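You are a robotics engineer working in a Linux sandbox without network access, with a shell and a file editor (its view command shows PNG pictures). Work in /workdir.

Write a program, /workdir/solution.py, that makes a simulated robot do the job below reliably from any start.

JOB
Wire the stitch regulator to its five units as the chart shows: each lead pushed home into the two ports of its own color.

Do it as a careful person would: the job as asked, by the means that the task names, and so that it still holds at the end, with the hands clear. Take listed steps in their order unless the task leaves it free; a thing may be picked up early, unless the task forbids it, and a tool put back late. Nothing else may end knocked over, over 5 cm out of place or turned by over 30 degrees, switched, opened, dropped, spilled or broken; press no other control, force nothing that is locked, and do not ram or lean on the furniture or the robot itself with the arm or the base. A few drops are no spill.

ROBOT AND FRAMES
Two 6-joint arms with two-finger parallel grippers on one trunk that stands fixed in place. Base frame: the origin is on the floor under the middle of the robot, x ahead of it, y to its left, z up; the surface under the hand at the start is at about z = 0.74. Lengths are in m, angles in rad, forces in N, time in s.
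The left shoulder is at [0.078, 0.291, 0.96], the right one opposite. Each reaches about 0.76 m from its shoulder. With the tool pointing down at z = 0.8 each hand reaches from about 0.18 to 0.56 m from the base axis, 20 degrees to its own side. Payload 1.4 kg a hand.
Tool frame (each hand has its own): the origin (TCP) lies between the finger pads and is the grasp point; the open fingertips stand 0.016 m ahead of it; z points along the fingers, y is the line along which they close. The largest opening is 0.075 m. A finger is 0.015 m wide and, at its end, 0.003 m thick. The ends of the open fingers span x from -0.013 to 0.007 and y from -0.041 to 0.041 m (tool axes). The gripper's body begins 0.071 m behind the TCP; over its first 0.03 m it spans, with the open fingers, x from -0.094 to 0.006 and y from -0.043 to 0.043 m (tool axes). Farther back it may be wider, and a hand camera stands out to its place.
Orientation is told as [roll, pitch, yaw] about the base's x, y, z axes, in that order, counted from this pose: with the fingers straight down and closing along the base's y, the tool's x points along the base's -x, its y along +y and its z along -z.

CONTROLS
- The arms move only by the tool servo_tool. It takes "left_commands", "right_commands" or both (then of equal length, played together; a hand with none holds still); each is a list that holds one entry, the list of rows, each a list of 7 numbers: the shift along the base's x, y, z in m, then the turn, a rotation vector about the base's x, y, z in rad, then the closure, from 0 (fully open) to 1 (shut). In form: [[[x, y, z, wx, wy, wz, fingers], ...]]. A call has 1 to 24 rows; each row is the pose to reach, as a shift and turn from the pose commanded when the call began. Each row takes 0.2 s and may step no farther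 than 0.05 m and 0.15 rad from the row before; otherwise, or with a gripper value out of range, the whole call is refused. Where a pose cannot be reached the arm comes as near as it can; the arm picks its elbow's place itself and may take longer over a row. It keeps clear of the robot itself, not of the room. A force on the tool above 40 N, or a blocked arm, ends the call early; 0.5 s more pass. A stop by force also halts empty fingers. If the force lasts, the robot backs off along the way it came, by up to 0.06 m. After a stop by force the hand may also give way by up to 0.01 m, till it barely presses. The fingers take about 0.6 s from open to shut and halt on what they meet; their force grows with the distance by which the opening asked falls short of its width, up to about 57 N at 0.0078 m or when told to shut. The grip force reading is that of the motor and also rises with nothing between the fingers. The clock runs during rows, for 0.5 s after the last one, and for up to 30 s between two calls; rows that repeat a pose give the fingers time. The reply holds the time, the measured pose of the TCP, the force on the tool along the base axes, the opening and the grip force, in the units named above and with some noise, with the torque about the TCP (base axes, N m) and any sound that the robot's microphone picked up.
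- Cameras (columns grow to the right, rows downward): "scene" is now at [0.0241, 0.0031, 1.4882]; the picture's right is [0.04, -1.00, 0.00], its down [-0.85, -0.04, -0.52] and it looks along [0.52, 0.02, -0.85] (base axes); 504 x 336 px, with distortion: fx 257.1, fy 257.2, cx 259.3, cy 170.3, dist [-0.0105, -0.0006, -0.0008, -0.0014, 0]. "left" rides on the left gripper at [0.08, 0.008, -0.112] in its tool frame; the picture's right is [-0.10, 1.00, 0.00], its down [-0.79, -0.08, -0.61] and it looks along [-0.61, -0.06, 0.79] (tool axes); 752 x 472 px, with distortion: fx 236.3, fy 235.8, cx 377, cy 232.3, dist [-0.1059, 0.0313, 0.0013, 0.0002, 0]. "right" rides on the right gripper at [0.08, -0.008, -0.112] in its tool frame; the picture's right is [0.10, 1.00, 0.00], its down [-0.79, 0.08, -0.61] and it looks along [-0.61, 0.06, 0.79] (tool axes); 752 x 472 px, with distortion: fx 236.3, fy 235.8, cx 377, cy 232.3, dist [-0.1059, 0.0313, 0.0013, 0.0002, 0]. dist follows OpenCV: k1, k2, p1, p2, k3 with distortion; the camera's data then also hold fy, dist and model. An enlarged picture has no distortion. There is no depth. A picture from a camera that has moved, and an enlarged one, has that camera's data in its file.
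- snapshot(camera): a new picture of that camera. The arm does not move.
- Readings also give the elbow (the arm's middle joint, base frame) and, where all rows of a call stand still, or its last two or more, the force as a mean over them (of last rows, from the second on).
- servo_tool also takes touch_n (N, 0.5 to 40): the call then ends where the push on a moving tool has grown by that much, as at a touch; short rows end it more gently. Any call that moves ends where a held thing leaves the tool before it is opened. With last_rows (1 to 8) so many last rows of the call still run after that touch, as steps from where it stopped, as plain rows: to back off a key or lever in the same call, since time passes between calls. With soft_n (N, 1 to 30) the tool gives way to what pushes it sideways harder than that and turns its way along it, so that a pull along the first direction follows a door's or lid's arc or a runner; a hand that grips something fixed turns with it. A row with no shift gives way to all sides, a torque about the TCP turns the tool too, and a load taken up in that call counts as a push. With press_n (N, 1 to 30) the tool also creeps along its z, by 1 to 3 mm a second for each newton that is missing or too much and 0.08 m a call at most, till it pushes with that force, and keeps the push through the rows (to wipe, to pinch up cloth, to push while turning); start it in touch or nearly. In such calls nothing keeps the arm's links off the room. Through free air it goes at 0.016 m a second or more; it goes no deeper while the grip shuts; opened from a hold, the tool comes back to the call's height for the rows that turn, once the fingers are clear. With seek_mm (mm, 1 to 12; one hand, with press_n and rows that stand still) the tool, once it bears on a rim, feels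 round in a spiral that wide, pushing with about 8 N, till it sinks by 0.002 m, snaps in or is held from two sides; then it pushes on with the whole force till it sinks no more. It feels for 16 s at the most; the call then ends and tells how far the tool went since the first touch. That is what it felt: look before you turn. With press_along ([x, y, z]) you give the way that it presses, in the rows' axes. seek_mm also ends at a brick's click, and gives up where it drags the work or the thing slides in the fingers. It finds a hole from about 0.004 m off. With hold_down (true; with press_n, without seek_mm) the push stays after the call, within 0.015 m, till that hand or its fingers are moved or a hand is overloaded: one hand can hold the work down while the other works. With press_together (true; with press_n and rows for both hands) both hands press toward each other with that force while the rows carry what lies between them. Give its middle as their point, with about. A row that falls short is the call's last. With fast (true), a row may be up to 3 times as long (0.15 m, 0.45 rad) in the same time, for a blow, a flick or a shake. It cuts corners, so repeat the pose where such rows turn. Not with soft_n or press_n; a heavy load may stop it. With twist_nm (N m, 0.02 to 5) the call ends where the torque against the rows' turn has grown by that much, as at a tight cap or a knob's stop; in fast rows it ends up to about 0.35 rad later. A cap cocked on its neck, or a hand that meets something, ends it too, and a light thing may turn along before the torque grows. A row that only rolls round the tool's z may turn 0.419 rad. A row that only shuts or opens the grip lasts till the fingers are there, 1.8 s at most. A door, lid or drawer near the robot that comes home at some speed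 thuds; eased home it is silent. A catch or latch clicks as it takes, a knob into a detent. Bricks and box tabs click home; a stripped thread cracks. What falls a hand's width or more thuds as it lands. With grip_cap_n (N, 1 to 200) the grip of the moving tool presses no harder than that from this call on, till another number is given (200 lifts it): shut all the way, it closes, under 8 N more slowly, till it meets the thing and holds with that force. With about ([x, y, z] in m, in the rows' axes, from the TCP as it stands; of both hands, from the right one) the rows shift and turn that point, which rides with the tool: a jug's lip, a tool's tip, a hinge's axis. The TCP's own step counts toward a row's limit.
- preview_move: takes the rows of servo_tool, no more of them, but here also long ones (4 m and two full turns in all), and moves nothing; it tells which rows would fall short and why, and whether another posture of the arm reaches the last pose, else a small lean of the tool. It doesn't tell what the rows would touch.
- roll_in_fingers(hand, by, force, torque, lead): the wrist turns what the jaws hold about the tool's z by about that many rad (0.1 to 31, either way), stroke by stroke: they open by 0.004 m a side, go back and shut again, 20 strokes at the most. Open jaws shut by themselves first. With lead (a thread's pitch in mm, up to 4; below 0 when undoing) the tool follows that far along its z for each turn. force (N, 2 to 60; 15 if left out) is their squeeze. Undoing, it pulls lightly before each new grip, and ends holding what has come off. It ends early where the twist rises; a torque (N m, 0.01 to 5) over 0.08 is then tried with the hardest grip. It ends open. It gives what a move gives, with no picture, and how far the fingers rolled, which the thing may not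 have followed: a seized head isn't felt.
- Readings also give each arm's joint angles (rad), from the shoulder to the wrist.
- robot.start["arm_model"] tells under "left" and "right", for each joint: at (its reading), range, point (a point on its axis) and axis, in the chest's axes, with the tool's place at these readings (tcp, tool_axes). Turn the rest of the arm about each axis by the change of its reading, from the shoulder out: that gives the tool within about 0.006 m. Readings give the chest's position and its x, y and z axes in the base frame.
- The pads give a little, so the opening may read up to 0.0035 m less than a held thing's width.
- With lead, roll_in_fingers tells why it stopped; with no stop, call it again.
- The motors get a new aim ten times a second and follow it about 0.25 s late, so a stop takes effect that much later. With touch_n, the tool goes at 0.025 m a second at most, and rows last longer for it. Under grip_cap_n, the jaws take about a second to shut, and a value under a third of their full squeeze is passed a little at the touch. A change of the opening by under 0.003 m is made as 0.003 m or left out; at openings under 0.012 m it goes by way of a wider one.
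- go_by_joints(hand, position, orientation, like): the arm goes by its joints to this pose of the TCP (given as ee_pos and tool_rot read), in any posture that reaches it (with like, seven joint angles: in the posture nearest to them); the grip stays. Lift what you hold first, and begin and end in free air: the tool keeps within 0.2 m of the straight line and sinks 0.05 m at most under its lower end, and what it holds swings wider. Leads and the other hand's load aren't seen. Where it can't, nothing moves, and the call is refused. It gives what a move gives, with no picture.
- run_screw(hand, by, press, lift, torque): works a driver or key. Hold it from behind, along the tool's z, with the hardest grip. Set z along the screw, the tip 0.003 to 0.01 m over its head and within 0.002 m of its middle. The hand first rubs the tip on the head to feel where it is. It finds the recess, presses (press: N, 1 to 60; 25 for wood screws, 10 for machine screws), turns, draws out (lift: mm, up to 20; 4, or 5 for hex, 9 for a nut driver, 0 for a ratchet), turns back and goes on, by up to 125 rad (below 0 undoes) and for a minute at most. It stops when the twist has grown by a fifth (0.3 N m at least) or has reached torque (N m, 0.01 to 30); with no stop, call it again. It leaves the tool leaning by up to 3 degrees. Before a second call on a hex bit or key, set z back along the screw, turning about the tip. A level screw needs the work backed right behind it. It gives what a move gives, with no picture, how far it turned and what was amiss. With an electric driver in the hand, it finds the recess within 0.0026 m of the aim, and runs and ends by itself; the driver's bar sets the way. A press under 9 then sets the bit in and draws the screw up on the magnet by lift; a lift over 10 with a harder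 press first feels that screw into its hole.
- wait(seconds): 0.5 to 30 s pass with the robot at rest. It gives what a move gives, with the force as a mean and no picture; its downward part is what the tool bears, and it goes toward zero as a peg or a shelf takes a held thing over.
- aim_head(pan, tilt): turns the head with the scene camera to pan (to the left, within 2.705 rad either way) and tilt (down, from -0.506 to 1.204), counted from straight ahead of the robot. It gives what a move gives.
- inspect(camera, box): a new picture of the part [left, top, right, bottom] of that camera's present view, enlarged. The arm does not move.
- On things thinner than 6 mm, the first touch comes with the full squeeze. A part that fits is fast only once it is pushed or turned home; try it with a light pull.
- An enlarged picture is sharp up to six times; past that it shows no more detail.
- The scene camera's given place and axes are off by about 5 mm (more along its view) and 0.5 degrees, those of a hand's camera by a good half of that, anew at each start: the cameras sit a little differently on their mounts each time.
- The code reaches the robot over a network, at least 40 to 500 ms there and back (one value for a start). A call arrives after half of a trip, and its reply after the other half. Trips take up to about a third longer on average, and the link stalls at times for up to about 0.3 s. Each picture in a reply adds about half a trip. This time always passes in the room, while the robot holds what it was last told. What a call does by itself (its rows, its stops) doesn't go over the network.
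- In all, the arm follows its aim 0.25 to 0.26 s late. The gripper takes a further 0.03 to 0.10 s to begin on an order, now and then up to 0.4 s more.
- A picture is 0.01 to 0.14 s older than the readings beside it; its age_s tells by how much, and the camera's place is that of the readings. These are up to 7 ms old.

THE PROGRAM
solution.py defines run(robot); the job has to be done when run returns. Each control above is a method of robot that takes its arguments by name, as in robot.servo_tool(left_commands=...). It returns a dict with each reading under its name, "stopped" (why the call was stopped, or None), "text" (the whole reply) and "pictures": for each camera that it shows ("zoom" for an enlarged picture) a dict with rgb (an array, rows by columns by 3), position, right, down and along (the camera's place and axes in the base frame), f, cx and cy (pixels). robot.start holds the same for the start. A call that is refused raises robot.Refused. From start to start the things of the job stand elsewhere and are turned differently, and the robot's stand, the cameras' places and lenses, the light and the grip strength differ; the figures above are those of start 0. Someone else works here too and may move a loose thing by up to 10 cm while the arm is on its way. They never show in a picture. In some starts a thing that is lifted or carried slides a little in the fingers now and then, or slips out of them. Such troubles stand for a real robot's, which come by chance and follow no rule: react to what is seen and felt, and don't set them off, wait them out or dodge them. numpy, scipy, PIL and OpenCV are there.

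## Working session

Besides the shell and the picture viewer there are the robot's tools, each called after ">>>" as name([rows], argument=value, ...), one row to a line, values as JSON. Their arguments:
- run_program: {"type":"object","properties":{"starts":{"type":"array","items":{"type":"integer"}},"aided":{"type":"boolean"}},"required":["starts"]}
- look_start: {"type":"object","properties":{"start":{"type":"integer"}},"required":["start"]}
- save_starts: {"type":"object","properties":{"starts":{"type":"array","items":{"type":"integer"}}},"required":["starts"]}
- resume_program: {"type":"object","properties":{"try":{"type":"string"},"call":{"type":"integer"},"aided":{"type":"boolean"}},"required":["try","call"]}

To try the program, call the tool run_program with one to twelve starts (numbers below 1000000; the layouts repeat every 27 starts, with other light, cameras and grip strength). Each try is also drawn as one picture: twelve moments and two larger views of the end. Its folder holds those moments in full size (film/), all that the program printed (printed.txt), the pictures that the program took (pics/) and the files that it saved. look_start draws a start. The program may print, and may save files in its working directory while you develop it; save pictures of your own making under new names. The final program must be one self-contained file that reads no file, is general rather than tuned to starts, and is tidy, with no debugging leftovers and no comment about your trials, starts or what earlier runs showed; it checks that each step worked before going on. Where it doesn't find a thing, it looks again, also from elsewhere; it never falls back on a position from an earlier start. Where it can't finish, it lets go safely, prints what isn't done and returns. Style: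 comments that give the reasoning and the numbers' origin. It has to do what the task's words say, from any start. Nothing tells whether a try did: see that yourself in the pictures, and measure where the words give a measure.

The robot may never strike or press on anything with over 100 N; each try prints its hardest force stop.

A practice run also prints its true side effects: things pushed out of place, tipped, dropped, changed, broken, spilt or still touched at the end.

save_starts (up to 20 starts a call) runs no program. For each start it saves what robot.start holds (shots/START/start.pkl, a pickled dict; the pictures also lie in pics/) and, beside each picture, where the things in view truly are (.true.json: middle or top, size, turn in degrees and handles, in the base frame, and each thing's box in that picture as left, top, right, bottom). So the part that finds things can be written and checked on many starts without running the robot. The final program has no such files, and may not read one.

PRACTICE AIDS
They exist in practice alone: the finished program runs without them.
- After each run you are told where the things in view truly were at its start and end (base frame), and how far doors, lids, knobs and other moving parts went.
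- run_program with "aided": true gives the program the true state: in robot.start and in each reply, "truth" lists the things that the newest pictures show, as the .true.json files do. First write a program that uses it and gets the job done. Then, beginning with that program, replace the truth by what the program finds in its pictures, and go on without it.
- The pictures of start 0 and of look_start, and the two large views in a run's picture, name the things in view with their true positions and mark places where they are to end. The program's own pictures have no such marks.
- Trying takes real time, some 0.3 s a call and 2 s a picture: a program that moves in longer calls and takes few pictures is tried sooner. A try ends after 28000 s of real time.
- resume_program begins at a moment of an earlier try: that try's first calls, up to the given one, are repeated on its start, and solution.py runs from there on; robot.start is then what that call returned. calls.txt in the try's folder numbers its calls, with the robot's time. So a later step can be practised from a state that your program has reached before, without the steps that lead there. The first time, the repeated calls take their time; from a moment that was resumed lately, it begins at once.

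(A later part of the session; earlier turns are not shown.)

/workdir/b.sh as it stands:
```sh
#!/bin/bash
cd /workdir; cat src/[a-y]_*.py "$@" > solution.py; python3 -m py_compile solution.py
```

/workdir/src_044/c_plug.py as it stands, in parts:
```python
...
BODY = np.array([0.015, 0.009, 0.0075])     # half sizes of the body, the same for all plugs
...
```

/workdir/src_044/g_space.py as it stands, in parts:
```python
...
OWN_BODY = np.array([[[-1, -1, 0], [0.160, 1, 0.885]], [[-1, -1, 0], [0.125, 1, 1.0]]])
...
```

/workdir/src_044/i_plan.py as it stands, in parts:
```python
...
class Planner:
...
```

View /workdir/o.png

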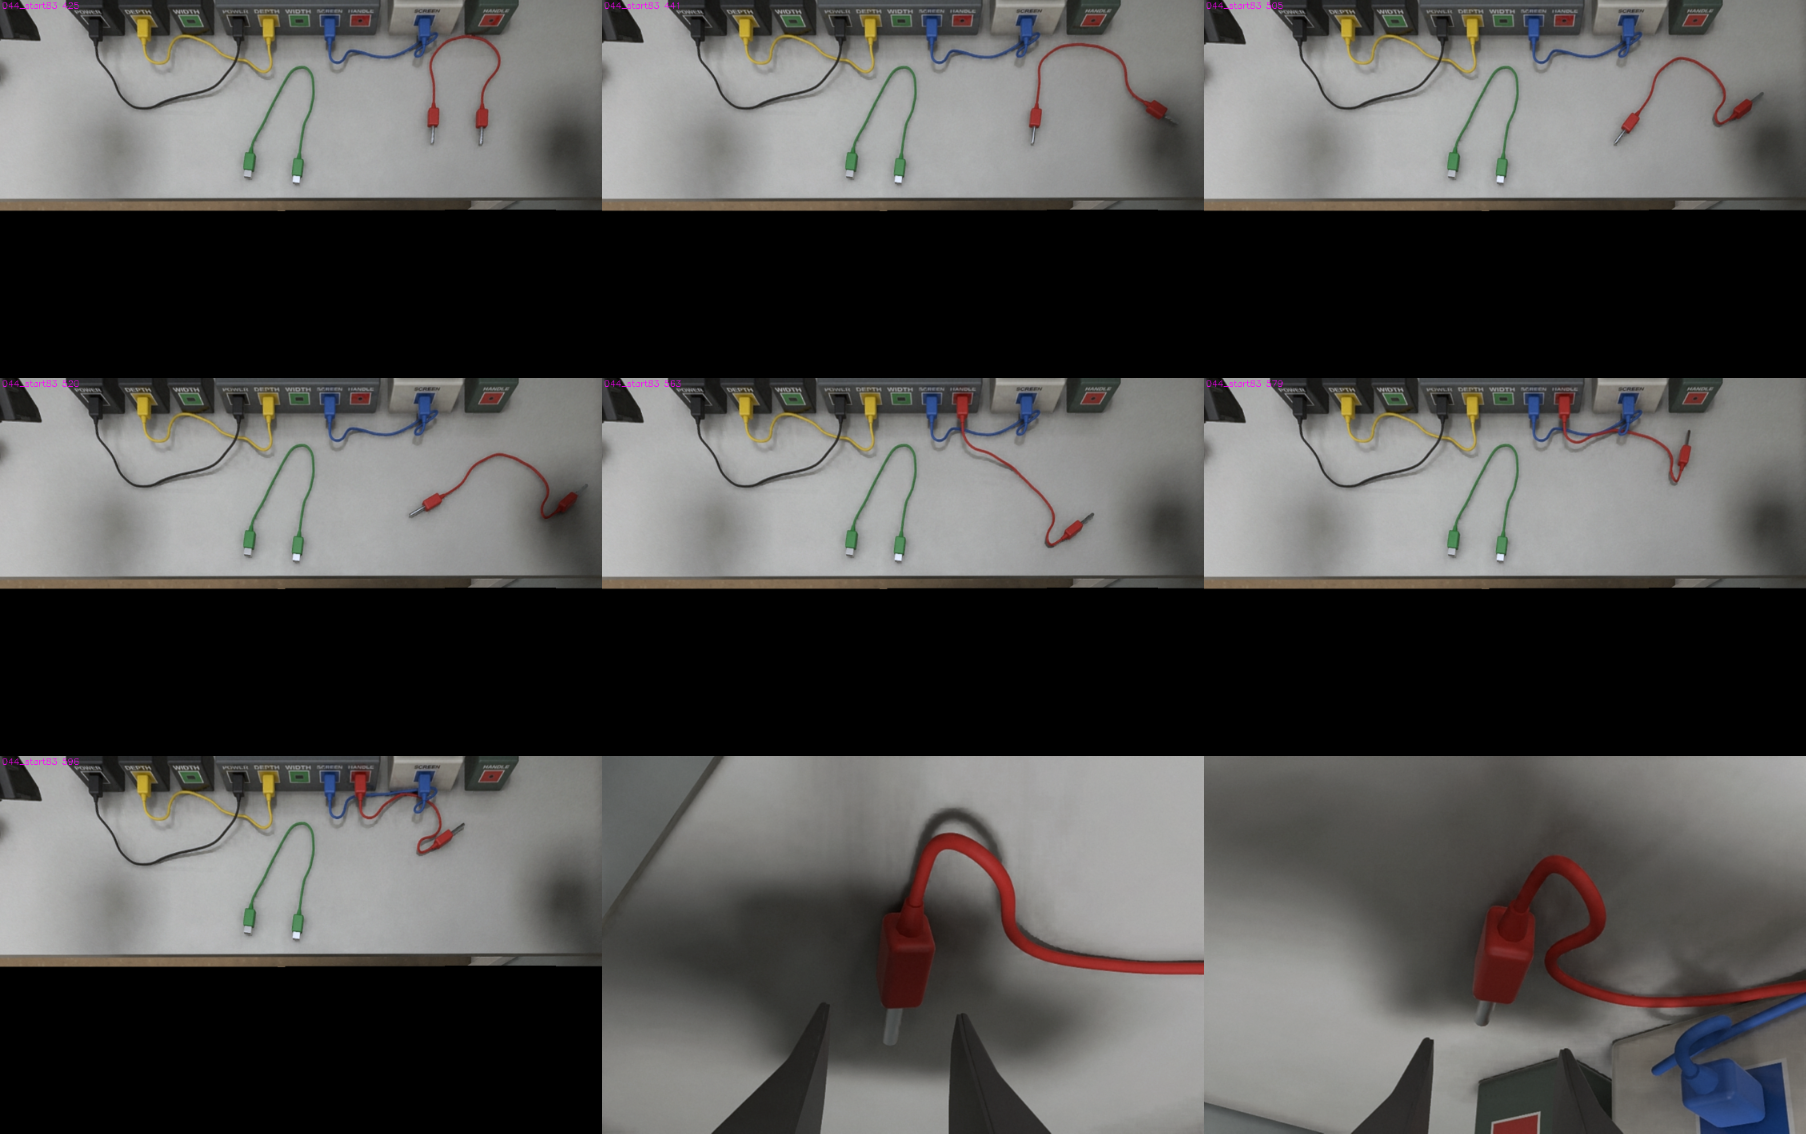

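```bash
cd /workdir && awk '$1>=121 && $1<=281' runs/044_start88/notes.txt | grep -v 'LAYOUT\|SEATED\| in \[\|at 4' | cut -c1-150; echo; awk '$1>=616 && $1<=706' runs/044_start88/notes.txt | grep -v 'LAYOUT\|SEATED\| in \[\|at 4' | cut -c1-150
```

```text
121 STEP 2.9 right blue (-160,-86 139) A 20 -> (-145,-89 104) 6
125 right fingers [-2.7  0.5 -0.1] [-0.   0.   0.1] 0.78
127   sight [ 0  0  7  0  6  9 15  8 16  8] [-4.  10.5  3.6] [-0.2 -1.4 -5.5]
129   sight [ 0  0  0  0  6 16 16 13 16  0] [-2.7  0.4  2.1] [0.1 0.1 0. ]
131   sight [ 0  0  0  0  5 16 16 16 16  4] [-0.8  2.4 -0.8] [-0.1  0.1  0.3]
134   see blue [-162.2  -82.3  -36.6] [  0.1  -0.7 139. ] 1.0 err [-14.   4.  -2.] -0
136   see blue [-162.9  -82.   -35.7] [ -0.4  -1.7 138.8] 1.0 err [-15.   4.  -1.] -0
138   see blue [-163.3  -82.2  -35.4] [ -0.8  -2.3 138.1] 1.0 err [-15.   4.  -0.] -1
138   grasp miss [ 0.6 -1.7  0.8] [0.6 0.  1.2]
139   width 0.0169 held [-4.6  0.  15.4] [180.  -17.8 180. ] seen [-4.6  1.7 15.4] [ 179.4  -17.8 -179.1]
143   grasp miss [-0.1 -0.6 -0.2] [0.9 1.1 0.2]
144   width 0.0172 held [-5.1  0.  17.6] [180.  -34.9 180. ] seen [-5.1  0.7 17.6] [-179.8  -34.9 -180. ]
146   hold [ 1.5 -0.2  4.2] [-0.2 -2.2 -0.1] 0.64 0.0172
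148   hold [ 1.1 -0.2  4.4] [ 0.1 -1.9 -0.1] 1.0 0.0172
152   slid? [-0.   0.6 -0.1] [-0.  0.  0.] 1.0 0.0169
155   plate [-1.6 -4.7  0.6] [0.1 0.1 0.3] [-1.3  0.1  0.9]  true [12. -4.  0.] -89.0 92
160   feel 0 [ 1.  -0.6  0. ] [-0.1  0.3  0.1] [-3.7 -0.2  2.4]  true [15.  1. -1.] -90.0 91
165   feel 0 [-1.5 -2.4 -3.2] [-0.4  1.2  0. ] [-0.1  2.4  0.1]  true [12. -1. -4.] -90.0 90
170   feel 0 [1.1 0.  0.8] [-0.1 -0.   0.1] [-6.2 -2.8  0.3]  true [15.  1.  0.] -90.0 90
175   feel 0 [ 1.1 -0.5  0.9] [-0.   0.   0.2] [-7.1 -2.7  1.5]  true [15.  1.  0.] -90.0 90
180   feel 0 [-1.5  1.9 -1.4] [-0.1  0.5  0.4] [-2.9  0.  -0.8]  true [13.  3. -2.] -90.0 90
185   feel 0 [-1.5 -2.8 -0.4] [-0.5  0.8  0.2] [-4.  -1.1 -0.6]  true [12. -2. -1.] -90.0 89
189   hold [ 0.2  0.2 -0.5] [ 0.1  1.2 -0. ] 0.73 0.0169
191   hold [ 0.3  0.2 -0.5] [ 0.2  1.  -0. ] 1.0 0.0169
195   slid? [-0.  -0.  -0.3] [-0.  0.  0.] 0.92 0.0169
198   plate [-1.1 -4.5  1.6] [-0.1  0.3  0.4] [-3.6 -1.1  1.2]  true [12. -4.  1.] -89.0 91
203   feel 0 [ 1.5 -0.3 -0.5] [-0.5  0.1  0.2] [-2.3  0.3  1.3]  true [15.  1. -1.] -90.0 92
208   feel 0 [ 1.4  0.3 -0.7] [0.  0.6 0.1] [-2.1  0.4 -0.9]  true [15.  1. -1.] -90.0 92
213   feel 0 [-1.   2.8  1.2] [0.1 0.5 0.7] [-3.7  0.2  1.6]  true [13.  3.  1.] -89.0 92
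218   feel 0 [ 1.4 -0.3 -0.7] [-0.2  0.  -0.1] [-0.9  0.7  0.4]  true [15.  1. -1.] -90.0 92
223   feel 0 [-1.   1.8  0.5] [-0.5  0.6  0.5] [-0.7  0.7  0.2]  true [13.  3.  0.] -89.0 92
228   feel 0 [ 1.5 -0.3 -0.3] [0.3 0.6 0.2] [ 0.2  2.6 -0.6]  true [15.  1.  0.] -90.0 91
232   hold [-0.2 -0.  -0. ] [-0.1 -0.2  0. ] 0.68 0.0169
234   hold [-0.1 -0.  -0. ] [-0.1 -0.4  0. ] 1.0 0.0169
240   plate [-1.1 -4.8  0.6] [-0.1  0.   0.3] [-7.1 -3.1  0.1]  true [12. -4.  0.] -89.0 91
245   feel 0 [ 1.6 -0.1  0.3] [-0.   0.1 -0. ] [-5.8 -2.3  0.7]  true [15.  1.  0.] -90.0 91
250   feel 0 [ 1.4 -0.3  0.3] [-0.4  0.1  0.1] [1.2 2.3 0.4]  true [15.  1.  0.] -90.0 91
255   feel 0 [-0.9  2.9 -0.1] [0.  0.5 0.8] [-4.2 -0.8  1.2]  true [13.  4.  0.] -89.0 90
260   feel 0 [ 1.6 -0.3  0.4] [-0.1  0.3  0.1] [-3.2 -1.3  0.9]  true [15.  1.  0.] -90.0 90
265   feel 0 [-0.9  2.6  0.8] [-0.3  0.7  0.4] [-3.4  0.6  2. ]  true [13.  3.  0.] -90.0 90
270   feel 0 [ 1.9 -0.2  0.7] [ 0.3  0.1 -0.1] [-3.2 -2.2  0.5]  true [15.  1.  0.] -90.0 90
272   push 19 [8.1 0.1 0.7] [-0.2 -0.1 -0.1] [-4.8 -2.2  0.1] snap true [22.  2.  0.] -90.0 90
274   push 24 [8.1 0.  0.4] [-0.1  0.3  0. ] [0.9 3.7 2.3]  true [22.  2.  0.] -90.0 90
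277   released true [22.  2.  0.] -90.0 90
281 STEP 3.3 right blue (-106,-208 169) B 3 -> (-80,-230 300) 

616 STEP 3.5 left yellow (-119,123 281) A 35 ->  4
619   see yellow [-119.3  121.8  -29.6] [ 23.5  -0.6 -79.6] 1.0 err [-13.  -1.   1.] 179
621   see yellow [-119.3  120.9  -29.7] [ 23.3  -1.  -79.6] 1.0 err [-13.  -2.   2.] 179
623   see yellow [-119.3  121.   -30.5] [ 23.2  -1.1 -79.6] 1.0 err [-13.  -2.   1.] 179
623   grasp miss [1.7 2.3 3.2] [0.9 0.4 2.4]
625   see yellow [-119.   122.7  -30.6] [ 23.2  -1.1 -79.3] 1.0 err [-12.  -0.   1.] 180
625   grasp miss [1.3 1.2 1.4] [ 0.1 -0.4  2.5]
626   width 0.0172 held [-3.2 -0.  17.8] [180.  -34.2 180. ] seen [-3.2 -1.7 17.8] [-172.   -34.2  179.6]
628   hold [ 0.2 -0.8 -2.2] [-2.   0.8  0.2] 0.81 0.0169
632   slid? [-0.3  0.5  0.2] [ 0.  0. -0.] 0.78 0.0169
635   plate [-16.9  34.1   3.8] [5.2 2.5 1.9] [-10.5   4.6   8. ]  true [-4. 34.  6.] 92.0 87
639   hold [-0.7  0.2  0.4] [ 0.8  0.1 -0.1] 0.87 0.0169
643   slid? [-0.4  0.1  0. ] [ 0.  0. -0.] 1.0 0.0169
646   plate [ 0.5 28.4 -1.9] [2.4 0.1 2.4] [-3.   4.5  1.6]  true [14. 28. -2.] 92.0 90
651   feel 0 [ 0.5 22.2 -5.7] [3.1 0.7 2.2] [-6.1  6.1  1. ]  true [14. 22. -5.] 92.0 89
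656   feel 0 [ 0.6 18.9 -6. ] [2.6 0.5 1.9] [-1.4  2.  -0.4]  true [14. 19. -6.] 92.0 89
661   feel 0 [ 0.5 18.9 -4.7] [2.4 0.7 1.9] [-3.   4.4  0.1]  true [14. 19. -4.] 92.0 89
666   feel 0 [ 0.6 18.3 -6.4] [2.5 0.7 1.9] [-3.6  4.9 -1.4]  true [14. 18. -6.] 92.0 89
671   feel 0 [ 0.6 18.5 -4. ] [2.4 0.4 1.9] [-2.8  3.9  0.5]  true [14. 19. -4.] 92.0 89
676   feel 0 [ 0.5 18.2 -5.9] [2.8 0.8 2. ] [-1.9  2.5 -1.1]  true [14. 18. -5.] 92.0 89
680   hold [ 0.   0.  -0.1] [ 0.7  0.1 -0.1] 0.93 0.0169
686   plate [0.8 4.1 1.3] [-0.5 -0.2 -0.3] [-3.9  0.4  0.5]  true [14.  5.  1.] 90.0 90
691   feel 0 [ 4.7  0.1 -0.3] [-0.2 -0.7  0.2] [ 0.5 -1.   0.3]  true [18.  1.  0.] 91.0 91
692   straight [ 2.1 -0.2 -1.8] [ 0.   0.2 -0.1] [-3.3  1.4  0.5]  true [17.  1.  0.] 90.0 90
694   push 19 [ 9.6 -0.  -0.3] [-0.  -0.4  0.2] [-6.2  1.3 -2.5]  true [23.  1.  0.] 91.0 90
696   push 24 [13.7  0.  -0.2] [-0.3 -1.   0.1] [-4.6  1.3 -0.5] snap true [27.  2.  0.] 90.0 91
697   straight [12.8 -0.2 -1. ] [-0.  -0.1 -0.1] [-3.5  1.1 -0.8]  true [27.  2.  0.] 90.0 90
699   push 24 [13.9  0.1 -0.2] [ 0.  -0.2  0.1] [-5.1  1.7  0.8]  true [27.  2.  0.] 90.0 90
702   released true [27.  2.  0.] 90.0 90
706 STEP 0.0 left black (-15,335 360) A 35 ->  0
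```

```bash
cd /workdir && awk '$1>=191 && $1<=547' runs/044_start89/notes.txt | grep -v 'LAYOUT\|SEATED\| in \[\|at 4' | cut -c1-140
```

```text
191 STEP 2.8 left green (-121,97 213) A 3 -> (-91,67 287) 5
195   see green [-122.8   92.6  -34.5] [   0.1    0.7 -147.5] 1.0 err [9. 5. 1.] 179
197   see green [-122.3   93.   -33.5] [   0.9    1.1 -146.7] 0.93 err [10.  6.  1.] 179
199   see green [-121.3   94.3  -33. ] [   0.9    1.4 -146.8] 1.0 err [11.  7.  2.] 179
199   grasp miss [ 1.9 -1.4  0.9] [-0.2 -0.5  1. ]
200   width 0.0169 held [-2.8  0.  13.8] [180.   -4.5 180. ] seen [-2.8  1.5 13.8] [-178.6   -4.5 -180. ]
204   grasp miss [ 0.3 -1.3 -0.9] [ 3.9 -1.1 -2.9]
205   width 0.0169 held [-5.3  0.  16.8] [180.  -34.7 180. ] seen [-5.3  1.3 16.8] [-179.9  -34.7 -179.9]
207   hold [ 3.1 -0.1  3. ] [-1.   2.8 -0. ] 1.0 0.0172
211   slid? [-0.  -0.4 -0.1] [ 0.  0. -0.] 0.92 0.0172
214   plate [-2.2  4.6  0.4] [-0.1  0.4 -0.5] [-2.5 -0.2  0.6]  true [-9. -5.  0.] 88.0 91
219   feel 0 [5.  1.  0.3] [ 0.  -0.5  0.1] [-5.8  2.5  1.1]  true [-2. -8. -1.] 88.0 92
221   push 19 [10.7  1.1  0.4] [-0.6 -0.3 -0.1] [-3.3  3.3 -1.4] snap true [ 4. -8. -1.] 88.0 91
222   straight [ 8.5 -1.3  0.2] [-0.4  0.1 -0.4] [-2.8  3.8  0.5]  true [ 4. -8.  0.] 88.0 91
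224   push 24 [10.9  0.9  0.4] [-0.1  0.4 -0.3] [-9.4  5.2  0.7]  true [ 4. -8.  0.] 88.0 90
228   hold [ 3.  -0.1 -5.1] [ 0.5 16.8 -0.1] 1.0 0.0169
230   hold [-0.1  0.1 -2.9] [ 0.7 12.8 -0.1] 1.0 0.0169
234   grasp miss [1.6 1.1 0.7] [-1.9  0.8  0.7]
235   width 0.0169 held [-3.  -0.  17.3] [180.  -35.8 180. ] seen [-3.  -1.1 17.3] [-180.   -35.8 -179.9]
237   hold [ 1.2 -0.2  3.9] [ -0.1 -21.1  -0. ] 0.59 0.0169
239   hold [ 1.4 -0.3  3.8] [ -0.1 -20.6  -0. ] 0.67 0.0169
243   grasp miss [-1.2 -1.1 -0.6] [ 2.  -1.  -0.4]
244   width 0.0172 held [-6.3  0.  17.8] [180.  -34.6 180. ] seen [-6.3  1.2 17.8] [-179.8  -34.6 -180. ]
246   hold [12.8  1.3  5.2] [ 0.5  0.5 -0. ] 0.49 0.0172
248   hold [4.8 0.  3.6] [  0.1 -15.5  -0. ] 0.26 0.0172
248 SETBACK the plug did not go in
256 STEP 2.7 left green (-130,92 346) A 35 ->  5
259   see green [-122.8   88.9  -31.8] [ -65.6    8.3 -112.3] 0.64 err [19.  7. -4.] 85
259 SETBACK the plug lies otherwise than planned
263 STEP 3.2 right green (-130,92 347) A 35 ->  5
266   see green [-134.1   91.5  -27.4] [ 11.2  21.3 -13.2] 0.71 err [ 8. 10.  1.] -176
268   see green [-130.4   89.6  -30.2] [ 14.   31.  -12.6] 0.92 err [12.  8. -2.] -176
270   see green [-131.6   91.2  -29. ] [16.1 31.9 -8.5] 0.91 err [10. 10. -1.] -171
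270   grasp miss [-0.1 -1.  -2.7] [ 2.1  3.6 -0.3]
271   width 0.0172 held [-5.8  0.  15.4] [180.  -59.1 180. ] seen [-5.8  2.9 15.4] [-175.2  -59.1 -179.4]
273   hold [1.3 0.3 0.6] [ 1.4 -0.7  0. ] 0.98 0.0172
277   slid? [-0.   0.  -0.1] [ 0. -0.  0.] 0.91 0.0172
280   plate [  3.7 -10.7   0.9] [-0.1  0.2 -0.4] [-3.6 -1.3  0.8]  true [ -8. -20.   3.] 89.0 100
285   feel 0 [ 0.8  0.9 -0.8] [-0.3  0.2  0.2] [-1.5  1.2 -0.5]  true [-8. -8.  1.] 90.0 102
290   feel 0 [ 0.7  3.8 -0.9] [0.1 0.2 0.8] [-2.7  2.   0.7]  true [-8. -5.  1.] 91.0 101
295   feel 0 [0.6 0.4 0.7] [-0.   0.2  0.1] [-5.6 -2.   1.5]  true [-8. -9.  2.] 90.0 101
300   feel 0 [ 0.9  1.3 -1.8] [0.2 0.4 0.3] [-5.2 -1.5  0.3]  true [-8. -8.  0.] 90.0 101
305   feel 0 [ 0.7  1.9 -0.2] [-0.3  0.3  0.2] [-3.8  0.7  1.7]  true [-8. -7.  1.] 90.0 101
310   feel 0 [ 0.7 -2.6 -0.3] [-0.4  0.2 -0.1] [-4.1 -0.8  0.7]  true [ -8. -11.   1.] 90.0 101
314   hold [ 2.2 -0.  -0.6] [-0.3 -1.8 -0. ] 1.0 0.0169
318   slid? [ 0.  -1.6  1.8] [-0.  0.  0.] 0.86 0.0169
321   hold [1.  0.1 0. ] [-0.2  0.2 -0. ] 1.0 0.0169
327   plate [ 3.8 -7.4  4.6] [ 0.4 -0.6  0.1] [-2.6 -0.4  0.5]  true [ -8. -16.   6.] 90.0 101
332   feel 0 [ 0.7  0.5 -1.1] [-0.5  0.   0.3] [-3.   0.7  1. ]  true [-8. -8.  1.] 90.0 101
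337   feel 0 [ 0.6  0.8 -0.3] [-0.1  0.3  0.3] [-4.  -1.4  1.5]  true [-8. -8.  2.] 90.0 101
342   feel 0 [0.6 0.9 0. ] [-0.1  0.3  0.2] [-3.8 -0.5  2. ]  true [-8. -8.  2.] 90.0 101
347   feel 0 [ 0.7  1.8 -2.4] [-0.   0.   0.5] [-5.4 -0.6  0.2]  true [-8. -7. -1.] 90.0 102
352   feel 0 [ 0.6  0.4 -0.2] [-0.5  0.2  0.2] [-4.5 -0.1  2.7]  true [-8. -9.  2.] 90.0 101
357   feel 0 [ 0.6 -0.4 -0.1] [-0.5  0.5  0.3] [-4.3 -1.5  1.1]  true [-8. -9.  2.] 90.0 101
361   hold [ 2.   0.1 -0.5] [-0.5 -1.9 -0. ] 1.0 0.0169
367   plate [ 2.4 -4.6  3.1] [ 0.7 -0.3  0.7] [-4.7 -1.5  1.9]  true [ -8. -14.   5.] 91.0 100
372   feel 0 [ 2.4 -1.2  0.3] [-0.3  0.1  0. ] [-2.5 -0.4 -1. ]  true [ -8. -10.   3.] 90.0 99
374   push 19 [ 2.5 -1.1 -0.3] [-0.5  0.4  0.2] [-3.3  0.3 -0.3]  true [ -8. -10.   2.] 90.0 99
376   push 24 [ 2.6 -1.  -1.4] [-0.7  0.7  0.2] [-6.9 -1.5  1. ]  true [ -8. -10.   1.] 90.0 99
380   hold [ 1.2 -0.   0. ] [-0.2  0.3  0. ] 1.0 0.0169
380 SETBACK the plug did not go in
387 STEP 4.8 left green (-131,81 344) A 35 ->  5
390   see green [-135.9   83.8  -21.8] [ -7.9  23.9 -98. ] 0.64 err [ 7. 12.  6.] 103
390 SETBACK the plug lies otherwise than planned
394 STEP 5.4 right green (-131,81 344) A 35 ->  5
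397   see green [-133.7   80.7  -29.6] [ 15.1  23.  -20.8] 0.66 err [ 9.  9. -2.] -180
399   see green [-132.7   79.9  -29.7] [ 17.3  30.2 -18.6] 0.92 err [10.  8. -2.] -178
401   see green [-133.5   81.   -28.7] [ 20.6  30.6 -12.2] 0.93 err [ 9. 10. -1.] -171
401   grasp miss [-0.4  2.3 -4. ] [ 1.6  2.1 -1.3]
403   see green [-132.7   81.9  -29.3] [22.2 31.8 -9.7] 0.82 err [10. 10. -1.] -169
403   grasp miss [-2.7 -0.6 -3.7] [ 0.9  2.7 -0.9]
405   see green [-131.9   82.   -30.1] [ 21.5  32.2 -10.1] 0.83 err [11. 11. -2.] -169
407   see green [-132.9   81.9  -30.5] [22.4 34.6 -9. ] 0.82 err [10. 10. -3.] -168
407   grasp miss [1.8 0.4 2.2] [-0.2  0.4  1.7]
409   see green [-132.    82.3  -31.1] [21.9 35.5 -9.1] 0.84 err [11. 11. -3.] -168
409   grasp miss [-0.8 -1.5  1.4] [-0.5  0.5  1.4]
410   width 0.0172 held [-4.8  0.  19.5] [180.  -61.6 180. ] seen [-4.8  1.1 19.5] [ 176.3  -60.8 -165.7]
412   hold [-0.2  0.4  0. ] [ 0.  -2.1 -0. ] 0.98 0.0172
416   slid? [ 0.  -0.7  2.6] [-0.  0.  0.] 0.88 0.0169
419   hold [ 0.1  0.2 -0.1] [ 0.1  0.  -0. ] 0.98 0.0169
423   slid? [ 0.  -0.7  2.7] [-0.  0.  0.] 0.91 0.0169
426   hold [-0.6 -0.2  0. ] [-0.  -0.1 -0. ] 0.97 0.0169
432   plate [ 4.1 -6.8  4.5] [ 0.2 -0.5  0.2] [-3.4  0.   1.2]  true [ -8. -16.   7.] 90.0 103
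437   feel 0 [ 0.6  1.7 -0.8] [-0.   0.2  0.2] [-2.7  1.1  0. ]  true [-8. -8.  1.] 90.0 104
442   feel 0 [ 0.6  0.9 -1.4] [-0.2  0.2  0.1] [-5.6 -2.8  0.6]  true [-8. -8.  1.] 90.0 104
447   feel 0 [0.6 1.1 0.1] [-0.2  0.2  0.2] [-4.7 -1.8  1.2]  true [-8. -8.  2.] 90.0 104
452   feel 0 [ 1.1  0.9 -3.7] [-0.1  0.1  0.3] [-0.8  0.7 -1. ]  true [-8. -8. -2.] 90.0 104
457   feel 0 [0.7 3.1 0.6] [-0.   0.2  0.1] [-4.5 -0.2  1.1]  true [-8. -6.  3.] 90.0 104
462   feel 0 [ 0.7 -2.3  0.8] [-0.6  0.2 -0.1] [-5.3 -2.2  1.6]  true [ -8. -11.   3.] 90.0 104
466   hold [ 4.1 -0.  -0.6] [-0.1 -1.6  0. ] 0.96 0.0169
472   plate [ 4.6 -7.6  4.6] [ 0.6 -0.7 -0. ] [-4.5 -1.9  2. ]  true [ -8. -17.   7.] 90.0 103
477   feel 0 [ 0.7  1.  -2.4] [-0.5  0.5  0.4] [-3.8 -1.6  1.4]  true [-8. -8.  0.] 90.0 104
482   feel 0 [ 0.6  0.8 -1.8] [-0.1  0.1  0.2] [-5.6 -1.9  2.4]  true [-8. -8.  0.] 90.0 104
487   feel 0 [ 0.6  0.8 -0.3] [-0.2  0.3  0.1] [-5.7 -1.9  1.6]  true [-8. -8.  2.] 90.0 104
492   feel 0 [ 0.9  0.1 -2.8] [-0.1  0.1  0.1] [-1.5 -0.2 -0.3]  true [-8. -9. -1.] 90.0 104
497   feel 0 [ 0.6  2.6 -0.1] [0.1 0.  0. ] [-3.2  1.4  1.6]  true [-8. -6.  2.] 90.0 104
502   feel 0 [ 0.6 -1.8  0.6] [-0.2  0.4 -0. ] [-2.9  0.8  2. ]  true [ -8. -11.   3.] 90.0 104
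506   hold [ 2.9  0.2 -0.8] [ 0.1 -2.2 -0. ] 0.97 0.0169
506 SETBACK the plug did not go in
513 STEP 6.4 left green (-132,82 351) A 35 ->  5
516   see green [-130.5   72.1  -27.5] [21.6 19.6 -5.1] 0.91 err [13.  7. -0.] -170
518   see green [-136.3   71.3  -25.8] [22.  21.2 -5.4] 0.89 err [8. 6. 1.] -170
520   see green [-136.1   70.9  -25.2] [21.5 21.6 -6.7] 0.87 err [8. 5. 2.] -172
520   grasp miss [-1.3  0.4 -0.3] [ 0.5 -0.3  0.4]
521   width 0.0172 held [-6.4 -0.  17.8] [180.  -47.6 180. ] seen [-6.4 -0.5 17.8] [-177.6  -47.4 -173.3]
523   hold [ 0.7 -0.2  0.3] [-1.4  2.5  0. ] 1.0 0.0172
527   slid? [0. 0. 0.] [-0. -0.  0.] 1.0 0.0172
530   plate [1.  2.8 2. ] [-0.3 -0.2 -0.6] [-7.6  3.6  1.7]  true [-9. -6.  2.] 90.0 90
535   feel 0 [4.8 0.2 0.2] [-0.3 -0.1  0.1] [-3.2  3.  -0.3]  true [-5. -9.  0.] 90.0 90
537   push 19 [14.   0.2  0.2] [-1.4 -0.2 -0.2] [-2.4  2.5 -0.1] snap true [ 4. -9.  0.] 90.0 90
538   straight [12.5 -0.6 -0.3] [-0.3  0.1 -0.1] [-1.8  3.5 -1.2]  true [ 4. -9.  0.] 90.0 90
540   push 24 [14.1  0.2  0.1] [-0.   0.  -0.2] [-6.2  0.9  2.8]  true [ 5. -9.  0.] 90.0 90
543   released true [ 4. -9.  0.] 90.0 90
547 STEP 4.2 left blue (-212,-134 212) B 15 -> (-154,5 90) 
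```

```bash
cd /workdir && cat > an52.py <<'EOF'
import sys,glob,re,numpy as np
rows=[]
for run in sys.argv[1:]:
  for f in sorted(glob.glob(f'runs/{run}_start*/notes.txt')):
    grips=0; holds=[]; first=True
    for l in open(f):
        if ' STEP' in l: grips=0; holds=[]; first=True; col=l.split()[4]
        nums=lambda s:[float(x) for x in re.findall(r'-?\d+\.?\d*',s)]
        if ' width ' in l: grips+=1; holds=[]; first=True
        if '  hold ' in l: holds.append(nums(l.split('hold')[1]))
        if '  plate ' in l and first and holds:
            first=False; v=nums(l.split('plate')[1]); h=max(holds,key=lambda h:h[6])
            rows.append((f.split('/')[1],l.split()[0],col,grips,h[0],h[2],h[4],h[6],0.5-v[0],v[1],v[2]))
for g in (1,2):
    A=np.array([r[4:] for r in rows if (r[3]>1)==(g==2)])
    ok=np.abs(A[:,5])>5
    print('grips',g,len(A),'across<5:',(~ok).sum(),'farther pct',np.percentile(A[:,4],[0,2,10,50,90,98,100]).round(1),'across',np.percentile(np.abs(A[:,5]),[0,2,10,50,90,98,100]).round(1))
for r in rows:
    if abs(r[8])>2 or abs(r[5])>2.5: print(*r[:4],np.round(r[4:],1))
EOF
python3 an52.py 033 035 044
```

```text
grips 1 183 across<5: 46 farther pct [-3.6 -2.5 -1.8 -1.1 -0.3  0.6 17.4] across [ 2.8  3.3  4.   6.8 10.1 11.3 34.1]
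grips 2 184 across<5: 30 farther pct [-10.8  -3.8  -2.6  -0.9   3.4   6.3   8.1] across [ 2.7  3.5  4.5  6.9  9.8 11.4 22.8]
033_start30 63 yellow 3 [ 3.8  0.8 -0.   1.  -2.4  6.9  1. ]
033_start30 282 blue 2 [ 2.8  2.  -3.   1.  -3.5 -4.6  3.7]
033_start30 583 black 2 [ 1.7  1.1 -0.2  1.  -2.6  5.2  2.9]
033_start32 61 blue 1 [ 0.   0.9  0.6  1.  -2.5 -3.5  4.4]
033_start32 496 black 3 [ 5.4  5.1  2.2  0.9  5.2  5.6 -3.3]
033_start33 56 black 2 [ 1.2  3.1 -2.3  1.  -2.6  4.8  2.3]
033_start33 229 yellow 2 [ 2.   4.2 -1.   1.   6.3  6.3 -2.2]
033_start33 424 blue 4 [  1.9   0.9   1.9   0.9 -10.8  -5.7   9.5]
033_start33 625 green 2 [ 2.5  3.  -0.1  1.   1.4  7.1  0.1]
033_start34 217 blue 3 [ 3.2  3.8  0.8  1.   4.2 -9.  -4.4]
033_start35 217 green 3 [-0.3  6.6 -7.2  0.7  1.9  3.9  0.7]
033_start35 466 yellow 2 [ 5.1  1.1 -2.2  0.8 -3.6  7.8  2.6]
033_start35 595 black 1 [-0.6  0.5  0.3  1.  -2.2  4.4  3.2]
033_start35 653 black 2 [ 2.5  3.1 -1.2  1.   1.   8.  -1.9]
033_start36 257 yellow 2 [ 5.4  0.5 -0.4  1.  -4.2  8.   4. ]
033_start36 392 green 3 [ 0.7  2.7 -1.4  1.  -2.   6.7  2.6]
033_start36 432 blue 2 [ 2.7  4.  -1.4  1.   4.  -6.8 -0.3]
033_start37 171 yellow 2 [ 0.2  4.5 -5.   1.   1.1  6.2  1.1]
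033_start37 335 red 2 [ 3.8  2.9  1.7  1.   6.3 -8.4 -3.9]
033_start37 501 blue 2 [ 2.5  0.3 -0.4  1.  -2.1 -6.9  2.1]
033_start39 252 blue 2 [ 2.6  2.7 -3.9  1.  -3.  -7.6  3.7]
035_start54 74 red 2 [ 3.9  0.3  1.5  1.  -4.5 -6.   3.3]
035_start54 178 blue 2 [-3.3  2.7 -0.3  1.  -0.2 -6.   1.5]
035_start55 84 blue 1 [-0.2  0.2  0.2  0.8 -2.5 -8.3  2.5]
035_start56 391 black 3 [ 0.3 -2.   5.7  0.7 -3.1  5.7  2.2]
035_start56 461 black 2 [-0.9  2.1  3.5  1.  -2.6  6.7  1. ]
035_start57 104 yellow 2 [ 0.2 -0.1 -0.9  1.   7.   5.9 -2.9]
035_start58 471 green 4 [-2.3  0.2 -1.4  0.3  8.1  8.4 -4.3]
035_start59 345 green 2 [  2.6   5.7 -10.    1.    2.6   4.4  -0.8]
035_start59 544 yellow 2 [ 0.5  3.9 -1.4  1.   2.4  5.2 -0.4]
035_start60 168 black 1 [-0.3  3.   0.5  1.  -2.4  6.2  1.7]
035_start60 622 red 2 [ 1.9  2.9 -9.4  1.  -2.6 -6.2  1.4]
035_start60 667 red 2 [-8.5  3.8 -3.   1.   0.  -8.8 -0.8]
035_start61 176 blue 2 [ 1.8  3.5 -3.5  1.   0.8 -3.7  0.3]
035_start61 247 blue 2 [ 3.2  3.9  3.3  1.   5.  -9.3 -4. ]
035_start62 229 green 4 [ 1.8 -1.   2.7  0.8  4.   4.3 -3.2]
035_start65 147 green 2 [ 1.5  6.  -5.6  1.   1.7  8.4 -1.1]
035_start65 205 green 4 [ 3.8  3.9  2.4  1.   5.1  6.  -2.8]
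035_start65 312 blue 3 [ 1.7  4.4  2.7  1.   3.6 -7.6 -2.3]
035_start65 526 yellow 2 [ 3.7  4.5 -1.3  1.   5.   5.1 -2.6]
035_start67 233 green 2 [-2.   2.8 -3.3  1.  -1.   9.8  1.6]
035_start67 573 blue 1 [ 0.   0.2  0.4  1.  -2.1 -9.   2.9]
044_start81 73 red 2 [ 4.2  1.  -0.9  1.  -3.3 -6.8  4. ]
044_start81 559 blue 1 [-0.4 -0.4 -0.   1.  -2.4 -6.2  2.8]
044_start83 463 red 2 [ 1.4  5.6 -2.1  1.   7.9 -6.5 -1.5]
044_start84 294 blue 2 [-1.1  5.4 -0.7  1.   4.3 -8.3 -3.4]
044_start84 610 black 2 [ 1.4  3.9 -1.8  1.   2.1  5.4  0.2]
044_start85 239 blue 1 [-0.1 -0.   0.7  1.  -2.5 -4.3  1.8]
044_start85 380 black 1 [-1.1  0.8  0.6  1.  -2.1  9.6  2.2]
044_start86 60 blue 1 [-0.2  0.7  0.   1.  -2.3 -4.   3.4]
044_start86 368 green 2 [ 2.9  4.8 -3.6  1.   0.9  5.4  1.9]
044_start86 441 black 2 [ 3.1  2.1 -3.3  1.  -2.9  2.8  3.3]
044_start86 614 yellow 5 [ 1.8  3.5  1.5  1.   1.9  8.5 -0.4]
044_start87 132 yellow 2 [-0.3  4.6  2.8  1.   5.5  6.4 -2.6]
044_start87 513 red 2 [-6.8  3.1 -3.5  1.  -0.6 -6.1  1.2]
044_start87 638 green 2 [ 2.4  3.2  1.3  1.   3.9  6.3 -0.7]
044_start88 52 black 1 [-1.6  1.2  1.4  1.  -2.2  4.6  2.7]
044_start88 155 blue 2 [ 1.1  4.4 -1.9  1.   2.1 -4.7  0.6]
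044_start88 329 blue 3 [ 4.2  3.3  5.8  1.   4.2 -8.7 -2.2]
044_start88 508 yellow 2 [ 3.   4.3 -0.2  1.   3.7  7.9 -1.6]
044_start88 635 yellow 1 [ 0.2 -2.2  0.8  0.8 17.4 34.1  3.8]
044_start89 214 green 2 [3.1 3.  2.8 1.  2.7 4.6 0.4]
044_start89 280 green 1 [  1.3   0.6  -0.7   1.   -3.2 -10.7   0.9]
044_start89 432 green 1 [-0.2  0.  -2.1  1.  -3.6 -6.8  4.5]
044_start90 297 green 2 [-0.1  6.6 -3.1  1.   0.8  6.6 -0.9]
044_start90 337 green 2 [ 2.3  1.9 -1.7  1.  -2.4  5.   3.1]
044_start90 499 black 2 [ 4.6  1.5 -2.1  1.  -3.8  2.7  4.4]
044_start91 114 green 3 [ 3.4  2.1 -9.3  1.  -3.9  3.5  3.7]
044_start91 185 yellow 2 [ 4.1  2.8 -7.1  1.  -3.1  3.7  3.5]
044_start91 303 red 2 [ 6.1  5.5  3.4  0.9 -2.8 -3.9  3.8]
044_start91 481 black 2 [-3.9  0.7  0.   1.  -2.1  5.6  3.8]
044_start91 668 blue 2 [ 4.6  2.3 -7.7  1.  -3.  -5.4  1.9]
044_start92 56 black 2 [ 0.8  1.4  0.6  1.  -2.5  5.9  0.5]
044_start92 163 green 2 [ 2.4  4.4 -3.4  1.   2.9  7.8 -2.3]
044_start92 224 green 4 [ 2.5  3.8  2.1  1.   5.2  5.8 -3.2]
044_start92 566 yellow 2 [ 3.6  1.6 -2.9  0.8 -2.7 11.6  2.6]
```

```bash
cd /workdir && cat exp/auto.py exp/few.py sub.py && cat > exp/side.py <<'EOF'

STEPS=1
BODY[1:]=BODY[2],BODY[1]
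Planner.pushing=lambda s,l:None
EOF
./b.sh exp/dbg.py exp/auto.py exp/side.py
```

```text
def preset(job):
    r=SPY.snapshot(camera='scene'); job.head.look(); F=[]
    for t in r.get('truth',[]):
        if t['name'].endswith(' plug') and t['centre'][2]>0.775:
            p=job.space.row.inv()(t['centre'])
            n=min(ports_of(t['name'].split()[0]),key=lambda n:abs(PORTS[n][1]-p[1]))
            if p[0]>-0.03 and abs(PORTS[n][1]-p[1])<0.02: F.append(n)
    note('FILLED',F); job.space.filled|=set(F); job.space.snapped|=set(F); job.space.first_seen={n:{} for n in F}

STEPS=5
def sub(p,*pairs):
    s=open(p).read()
    for a,b in pairs:
        assert s.count(a)>=1,(p,a[:70]); s=s.replace(a,b)
    open(p,'w').write(s)
def between(p,a,b,new):
    s=open(p).read(); i=s.index(a); k=s.index(b,i) if b else len(s); open(p,'w').write(s[:i]+new+s[k:])
```

>>> resume_program(try="044_start83", call=559, aided=true)

```text
start 83: the program ran to its end; ended at 1172 s after 27 calls; force stops 0; side effects: none; picture: runs/045_start83/film.png
truly, at the start (base frame, m): black lead middle [0.46, 0.373, 0.743]; black plug middle [0.387, 0.463, 0.747], turned 87.0 degrees; black plug middle [0.382, 0.379, 0.747], turned 87.0 degrees; yellow lead middle [0.468, 0.157, 0.743]; yellow plug middle [0.405, 0.132, 0.747], turned 101.0 degrees; yellow plug middle [0.42, 0.049, 0.747], turned 102.0 degrees; green lead middle [0.371, 0.07, 0.743]; green plug middle [0.273, 0.139, 0.747], turned 82.0 degrees; green plug middle [0.263, 0.056, 0.747], turned 83.0 degrees; blue lead middle [0.469, -0.086, 0.743]; blue plug middle [0.379, -0.055, 0.747], turned 125.0 degrees; blue plug middle [0.428, -0.124, 0.747], turned 125.0 degrees; red lead middle [0.444, -0.232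, 0.743]; red plug middle [0.341, -0.178, 0.747], turned 89.0 degrees; red plug middle [0.339, -0.262, 0.747], turned 89.0 degrees; quilting thread cone middle [0.425, 0.6, 0.79], turned -90.0 degrees
truly, at the end (base frame, m): black lead middle [0.402, 0.275, 0.761]; black plug middle [0.48, 0.15, 0.782], turned -90.0 degrees; black plug middle [0.48, 0.385, 0.782], turned -90.0 degrees; yellow lead middle [0.454, 0.203, 0.76]; yellow plug middle [0.481, 0.305, 0.782], turned -90.0 degrees; yellow plug middle [0.481, 0.1, 0.782], turned -90.0 degrees; green lead middle [0.371, 0.07, 0.743]; green plug middle [0.273, 0.139, 0.747], turned 82.0 degrees; green plug middle [0.263, 0.056, 0.747], turned 83.0 degrees; blue lead middle [0.46, -0.101, 0.761]; blue plug middle [0.479, 0.0, 0.782], turned -90.0 degrees; blue plug middle [0.479, -0.155, 0.782], turned -90.0 degrees; red lead middle [0.362, -0.15, 0.756]; red plug middle [0.49, -0.05, 0.782], turned -90.0 degrees; red plug middle [0.297, -0.25, 0.75], turned -142.0 degrees
23 SETBACK out of reach
Not done: the green lead is not home in its unit; the green lead is not home in the regulator; the red lead is not home in its unit.
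calls 27 clock 1168.7
```

```bash
cd /workdir && cut -c1-200 runs/045_start83/notes.txt
```

```text
6 row [497.6  51.3 782. ] [0.  0.  0.1]
8 FILLED [3, 0, 1, 4, 6, 8, 7]
11 LAYOUT t=1137 gre:(-221,88 170)1.6(-231,5 170)1.4 red:(-204,-292 310)1.6 bla>yel red>blu
11 SEATED 0:0.4/1.1 1:-0.5/0.6 3:-0.5/1.0 4:-0.3/0.5 6:-0.1/0.3 7:8.7/0.3 8:4.3/0.5
11 STEP 0.7 right red (-204,-292 310) A 35 ->  9
15 right fingers [ 1.9  0.1 -3.4] [-0.2  0.   0.2] 0.82
17   sight [ 0  6 10  0  8 13 11 10 11 16] [ 5.5 17.5  3.3] [ 0.4 -5.7 -3.1]
19   sight [ 0  0  1  0  3 16 10  7 11  2] [-1.7 -0.9 -1.1] [-0.1 -0.3 -0.3]
21   sight [ 0  0  0  0  6 16 12 12 10  4] [ 0.2  2.5 -0.9] [-0.2 -0.3  0.3]
22   ! servo_tool None ["right hand out of reach, approached as far as the arm can: row 9 (row 9: the arm would meet the robot's body; short by 0.003 m and 0.0 rad)"]
23 SETBACK out of reach
27 LAYOUT t=1169 gre:(-221,88 170)1.6(-231,5 170)1.4 red:(-204,-292 310)1.6 bla>yel red>blu
27 SEATED 0:0.3/1.0 1:-0.5/0.6 3:-0.5/1.0 4:-0.4/0.5 6:-0.0/0.3 7:0.4/0.4 8:5.1/0.4
```

```bash
cd /workdir && sed -i 's/STEPS=1/STEPS=2/' exp/side.py && cat >> exp/side.py <<'EOF'
OWN_BODY[0,1,0]=0.17
EOF
./b.sh exp/dbg.py exp/auto.py exp/side.py
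```

```text
(no output)
```

>>> resume_program(try="044_start83", call=559, aided=true)

```text
start 83: the program ran to its end; ended at 1253 s after 72 calls; force stops 0; side effects: none; picture: runs/046_start83/film.png
truly, at the start (base frame, m): black lead middle [0.46, 0.373, 0.743]; black plug middle [0.387, 0.463, 0.747], turned 87.0 degrees; black plug middle [0.382, 0.379, 0.747], turned 87.0 degrees; yellow lead middle [0.468, 0.157, 0.743]; yellow plug middle [0.405, 0.132, 0.747], turned 101.0 degrees; yellow plug middle [0.42, 0.049, 0.747], turned 102.0 degrees; green lead middle [0.371, 0.07, 0.743]; green plug middle [0.273, 0.139, 0.747], turned 82.0 degrees; green plug middle [0.263, 0.056, 0.747], turned 83.0 degrees; blue lead middle [0.469, -0.086, 0.743]; blue plug middle [0.379, -0.055, 0.747], turned 125.0 degrees; blue plug middle [0.428, -0.124, 0.747], turned 125.0 degrees; red lead middle [0.444, -0.232, 0.743]; red plug middle [0.341, -0.178, 0.747], turned 89.0 degrees; red plug middle [0.339, -0.262, 0.747], turned 89.0 degrees; quilting thread cone middle [0.425, 0.6, 0.79], turned -90.0 degrees
truly, at the end (base frame, m): black lead middle [0.402, 0.275, 0.761]; black plug middle [0.48, 0.15, 0.782], turned -90.0 degrees; black plug middle [0.48, 0.385, 0.782], turned -90.0 degrees; yellow lead middle [0.454, 0.203, 0.76]; yellow plug middle [0.481, 0.305, 0.782], turned -90.0 degrees; yellow plug middle [0.481, 0.1, 0.782], turned -90.0 degrees; green lead middle [0.371, 0.07, 0.743]; green plug middle [0.273, 0.139, 0.747], turned 82.0 degrees; green plug middle [0.263, 0.056, 0.747], turned 83.0 degrees; blue lead middle [0.46, -0.101, 0.761]; blue plug middle [0.479, 0.0, 0.782], turned -90.0 degrees;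 blue plug middle [0.479, -0.155, 0.782], turned -90.0 degrees; red lead middle [0.379, -0.134, 0.755]; red plug middle [0.49, -0.05, 0.782], turned -90.0 degrees; red plug middle [0.307, -0.194, 0.75], turned -161.0 degrees
32 SETBACK the plug lies otherwise than planned
66 SETBACK the plug lies otherwise than planned
Not done: the green lead is not home in its unit; the green lead is not home in the regulator; the red lead is not home in its unit.
calls 72 clock 1248.8
```

```bash
cd /workdir && cut -c1-160 runs/046_start83/notes.txt | tail -40
```

```text
6 row [497.6  51.3 782. ] [0.  0.  0.1]
8 FILLED [3, 0, 1, 4, 6, 8, 7]
11 LAYOUT t=1138 gre:(-221,88 170)1.6(-231,5 170)1.4 red:(-204,-292 310)1.6 bla>yel red>blu
11 SEATED 0:0.3/0.9 1:-0.8/0.6 3:-0.5/1.0 4:-0.0/0.5 6:0.1/0.3 7:-0.7/0.3 8:4.4/0.5
11 STEP 1.8 right red (-204,-292 310) A 20 -> (-178,-268 322) 9
15 right fingers [ 1.9  0.1 -3.3] [-0.2  0.   0.2] 0.82
17   sight [ 0  7 10  0  9 14 12 10 11 16] [ 5.6 17.2  3.3] [ 0.3 -5.7 -3.1]
19   sight [ 0  0  3  0  4 16 11  6 12  2] [-2.  -0.4 -1.7] [-0.2 -0.5 -0.3]
21   sight [ 0  0  0  0  6 16 12 12 10  4] [ 0.5  2.8 -0.1] [-0.1 -0.1  0.3]
23   see red [-205.9 -290.4  -28.5] [ -6.7   1.  -51.3] 0.87 err [-5. 11.  3.] 1
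25   see red [-203.6 -290.4  -30.4] [ -9.7   0.8 -51.5] 1.0 err [-3. 11.  2.] 1
27   see red [-203.5 -290.   -30.7] [-10.9   0.7 -51.2] 0.95 err [-2. 11.  1.] 1
27   grasp miss [ 0.3 -0.6  0.2] [-1.2 -0.2  1.8]
28   width 0.0143 held [-5.5  0.  13.6] [180.  -20.7 180. ] seen [-5.5  0.4 13.6] [174.9 -20.7 179.8]
32 SETBACK the plug lies otherwise than planned
38 LAYOUT t=1188 gre:(-221,88 170)1.6(-231,5 170)1.4 red:(-185,-273 316)1.9 bla>yel red>blu
38 SEATED 0:0.2/0.9 1:-0.4/0.6 3:-0.6/1.0 4:-0.3/0.5 6:0.2/0.3 7:-0.3/0.3 8:4.5/0.5
38 STEP 1.8 right red (-185,-273 316) A 20 -> (-155,-243 327) 9
41   see red [-186.4 -271.9  -30.8] [ -3.9   0.5 -44.8] 0.98 err [-4.  9.  1.] 0
43   see red [-185.5 -270.9  -31.5] [ -4.5   0.2 -44.6] 1.0 err [-3. 10.  1.] 0
45   see red [-184.5 -269.9  -30.9] [ -7.6   0.2 -44.6] 1.0 err [-3. 10.  1.] 0
45   grasp miss [-2.3 -4.2 -2. ] [-0.2 -1.6  1.2]
46   width 0.0141 held [-8.7  0.  12.3] [180.  -19.9 180. ] seen [-8.7  3.6 12.3] [ 173.2  -19.9 -179.8]
50   grasp miss [-3.4  1.1  2.8] [0.7 0.9 1.5]
52   width 0.0143 held [-6.8 -0.  19.1] [180.  -34.5 180. ] seen [-6.8 -0.4 19.1] [ 179.5  -34.5 -179.4]
54   hold [-3.3  0.2  4.9] [  0.4 -17.7  -0.1] 1.0 0.0143
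58   grasp miss [-2.8 -0.2  2.3] [-1.3  0.5  3.2]
60   width 0.0141 held [-6.8  0.  19. ] [180.  -34.4 180. ] seen [-6.8  1.1 19. ] [-179.9  -34.4 -179.8]
62   hold [-6.   0.2  5. ] [ -0.5 -18.8  -0.1] 1.0 0.0141
66 SETBACK the plug lies otherwise than planned
72 LAYOUT t=1249 gre:(-221,88 170)1.6(-231,5 170)1.4 red:(-191,-234 289)1.9 bla>yel red>blu
72 SEATED 0:0.3/1.0 1:-0.2/0.6 3:-0.5/1.0 4:-0.4/0.5 6:0.2/0.3 7:0.2/0.4 8:4.2/0.5
```

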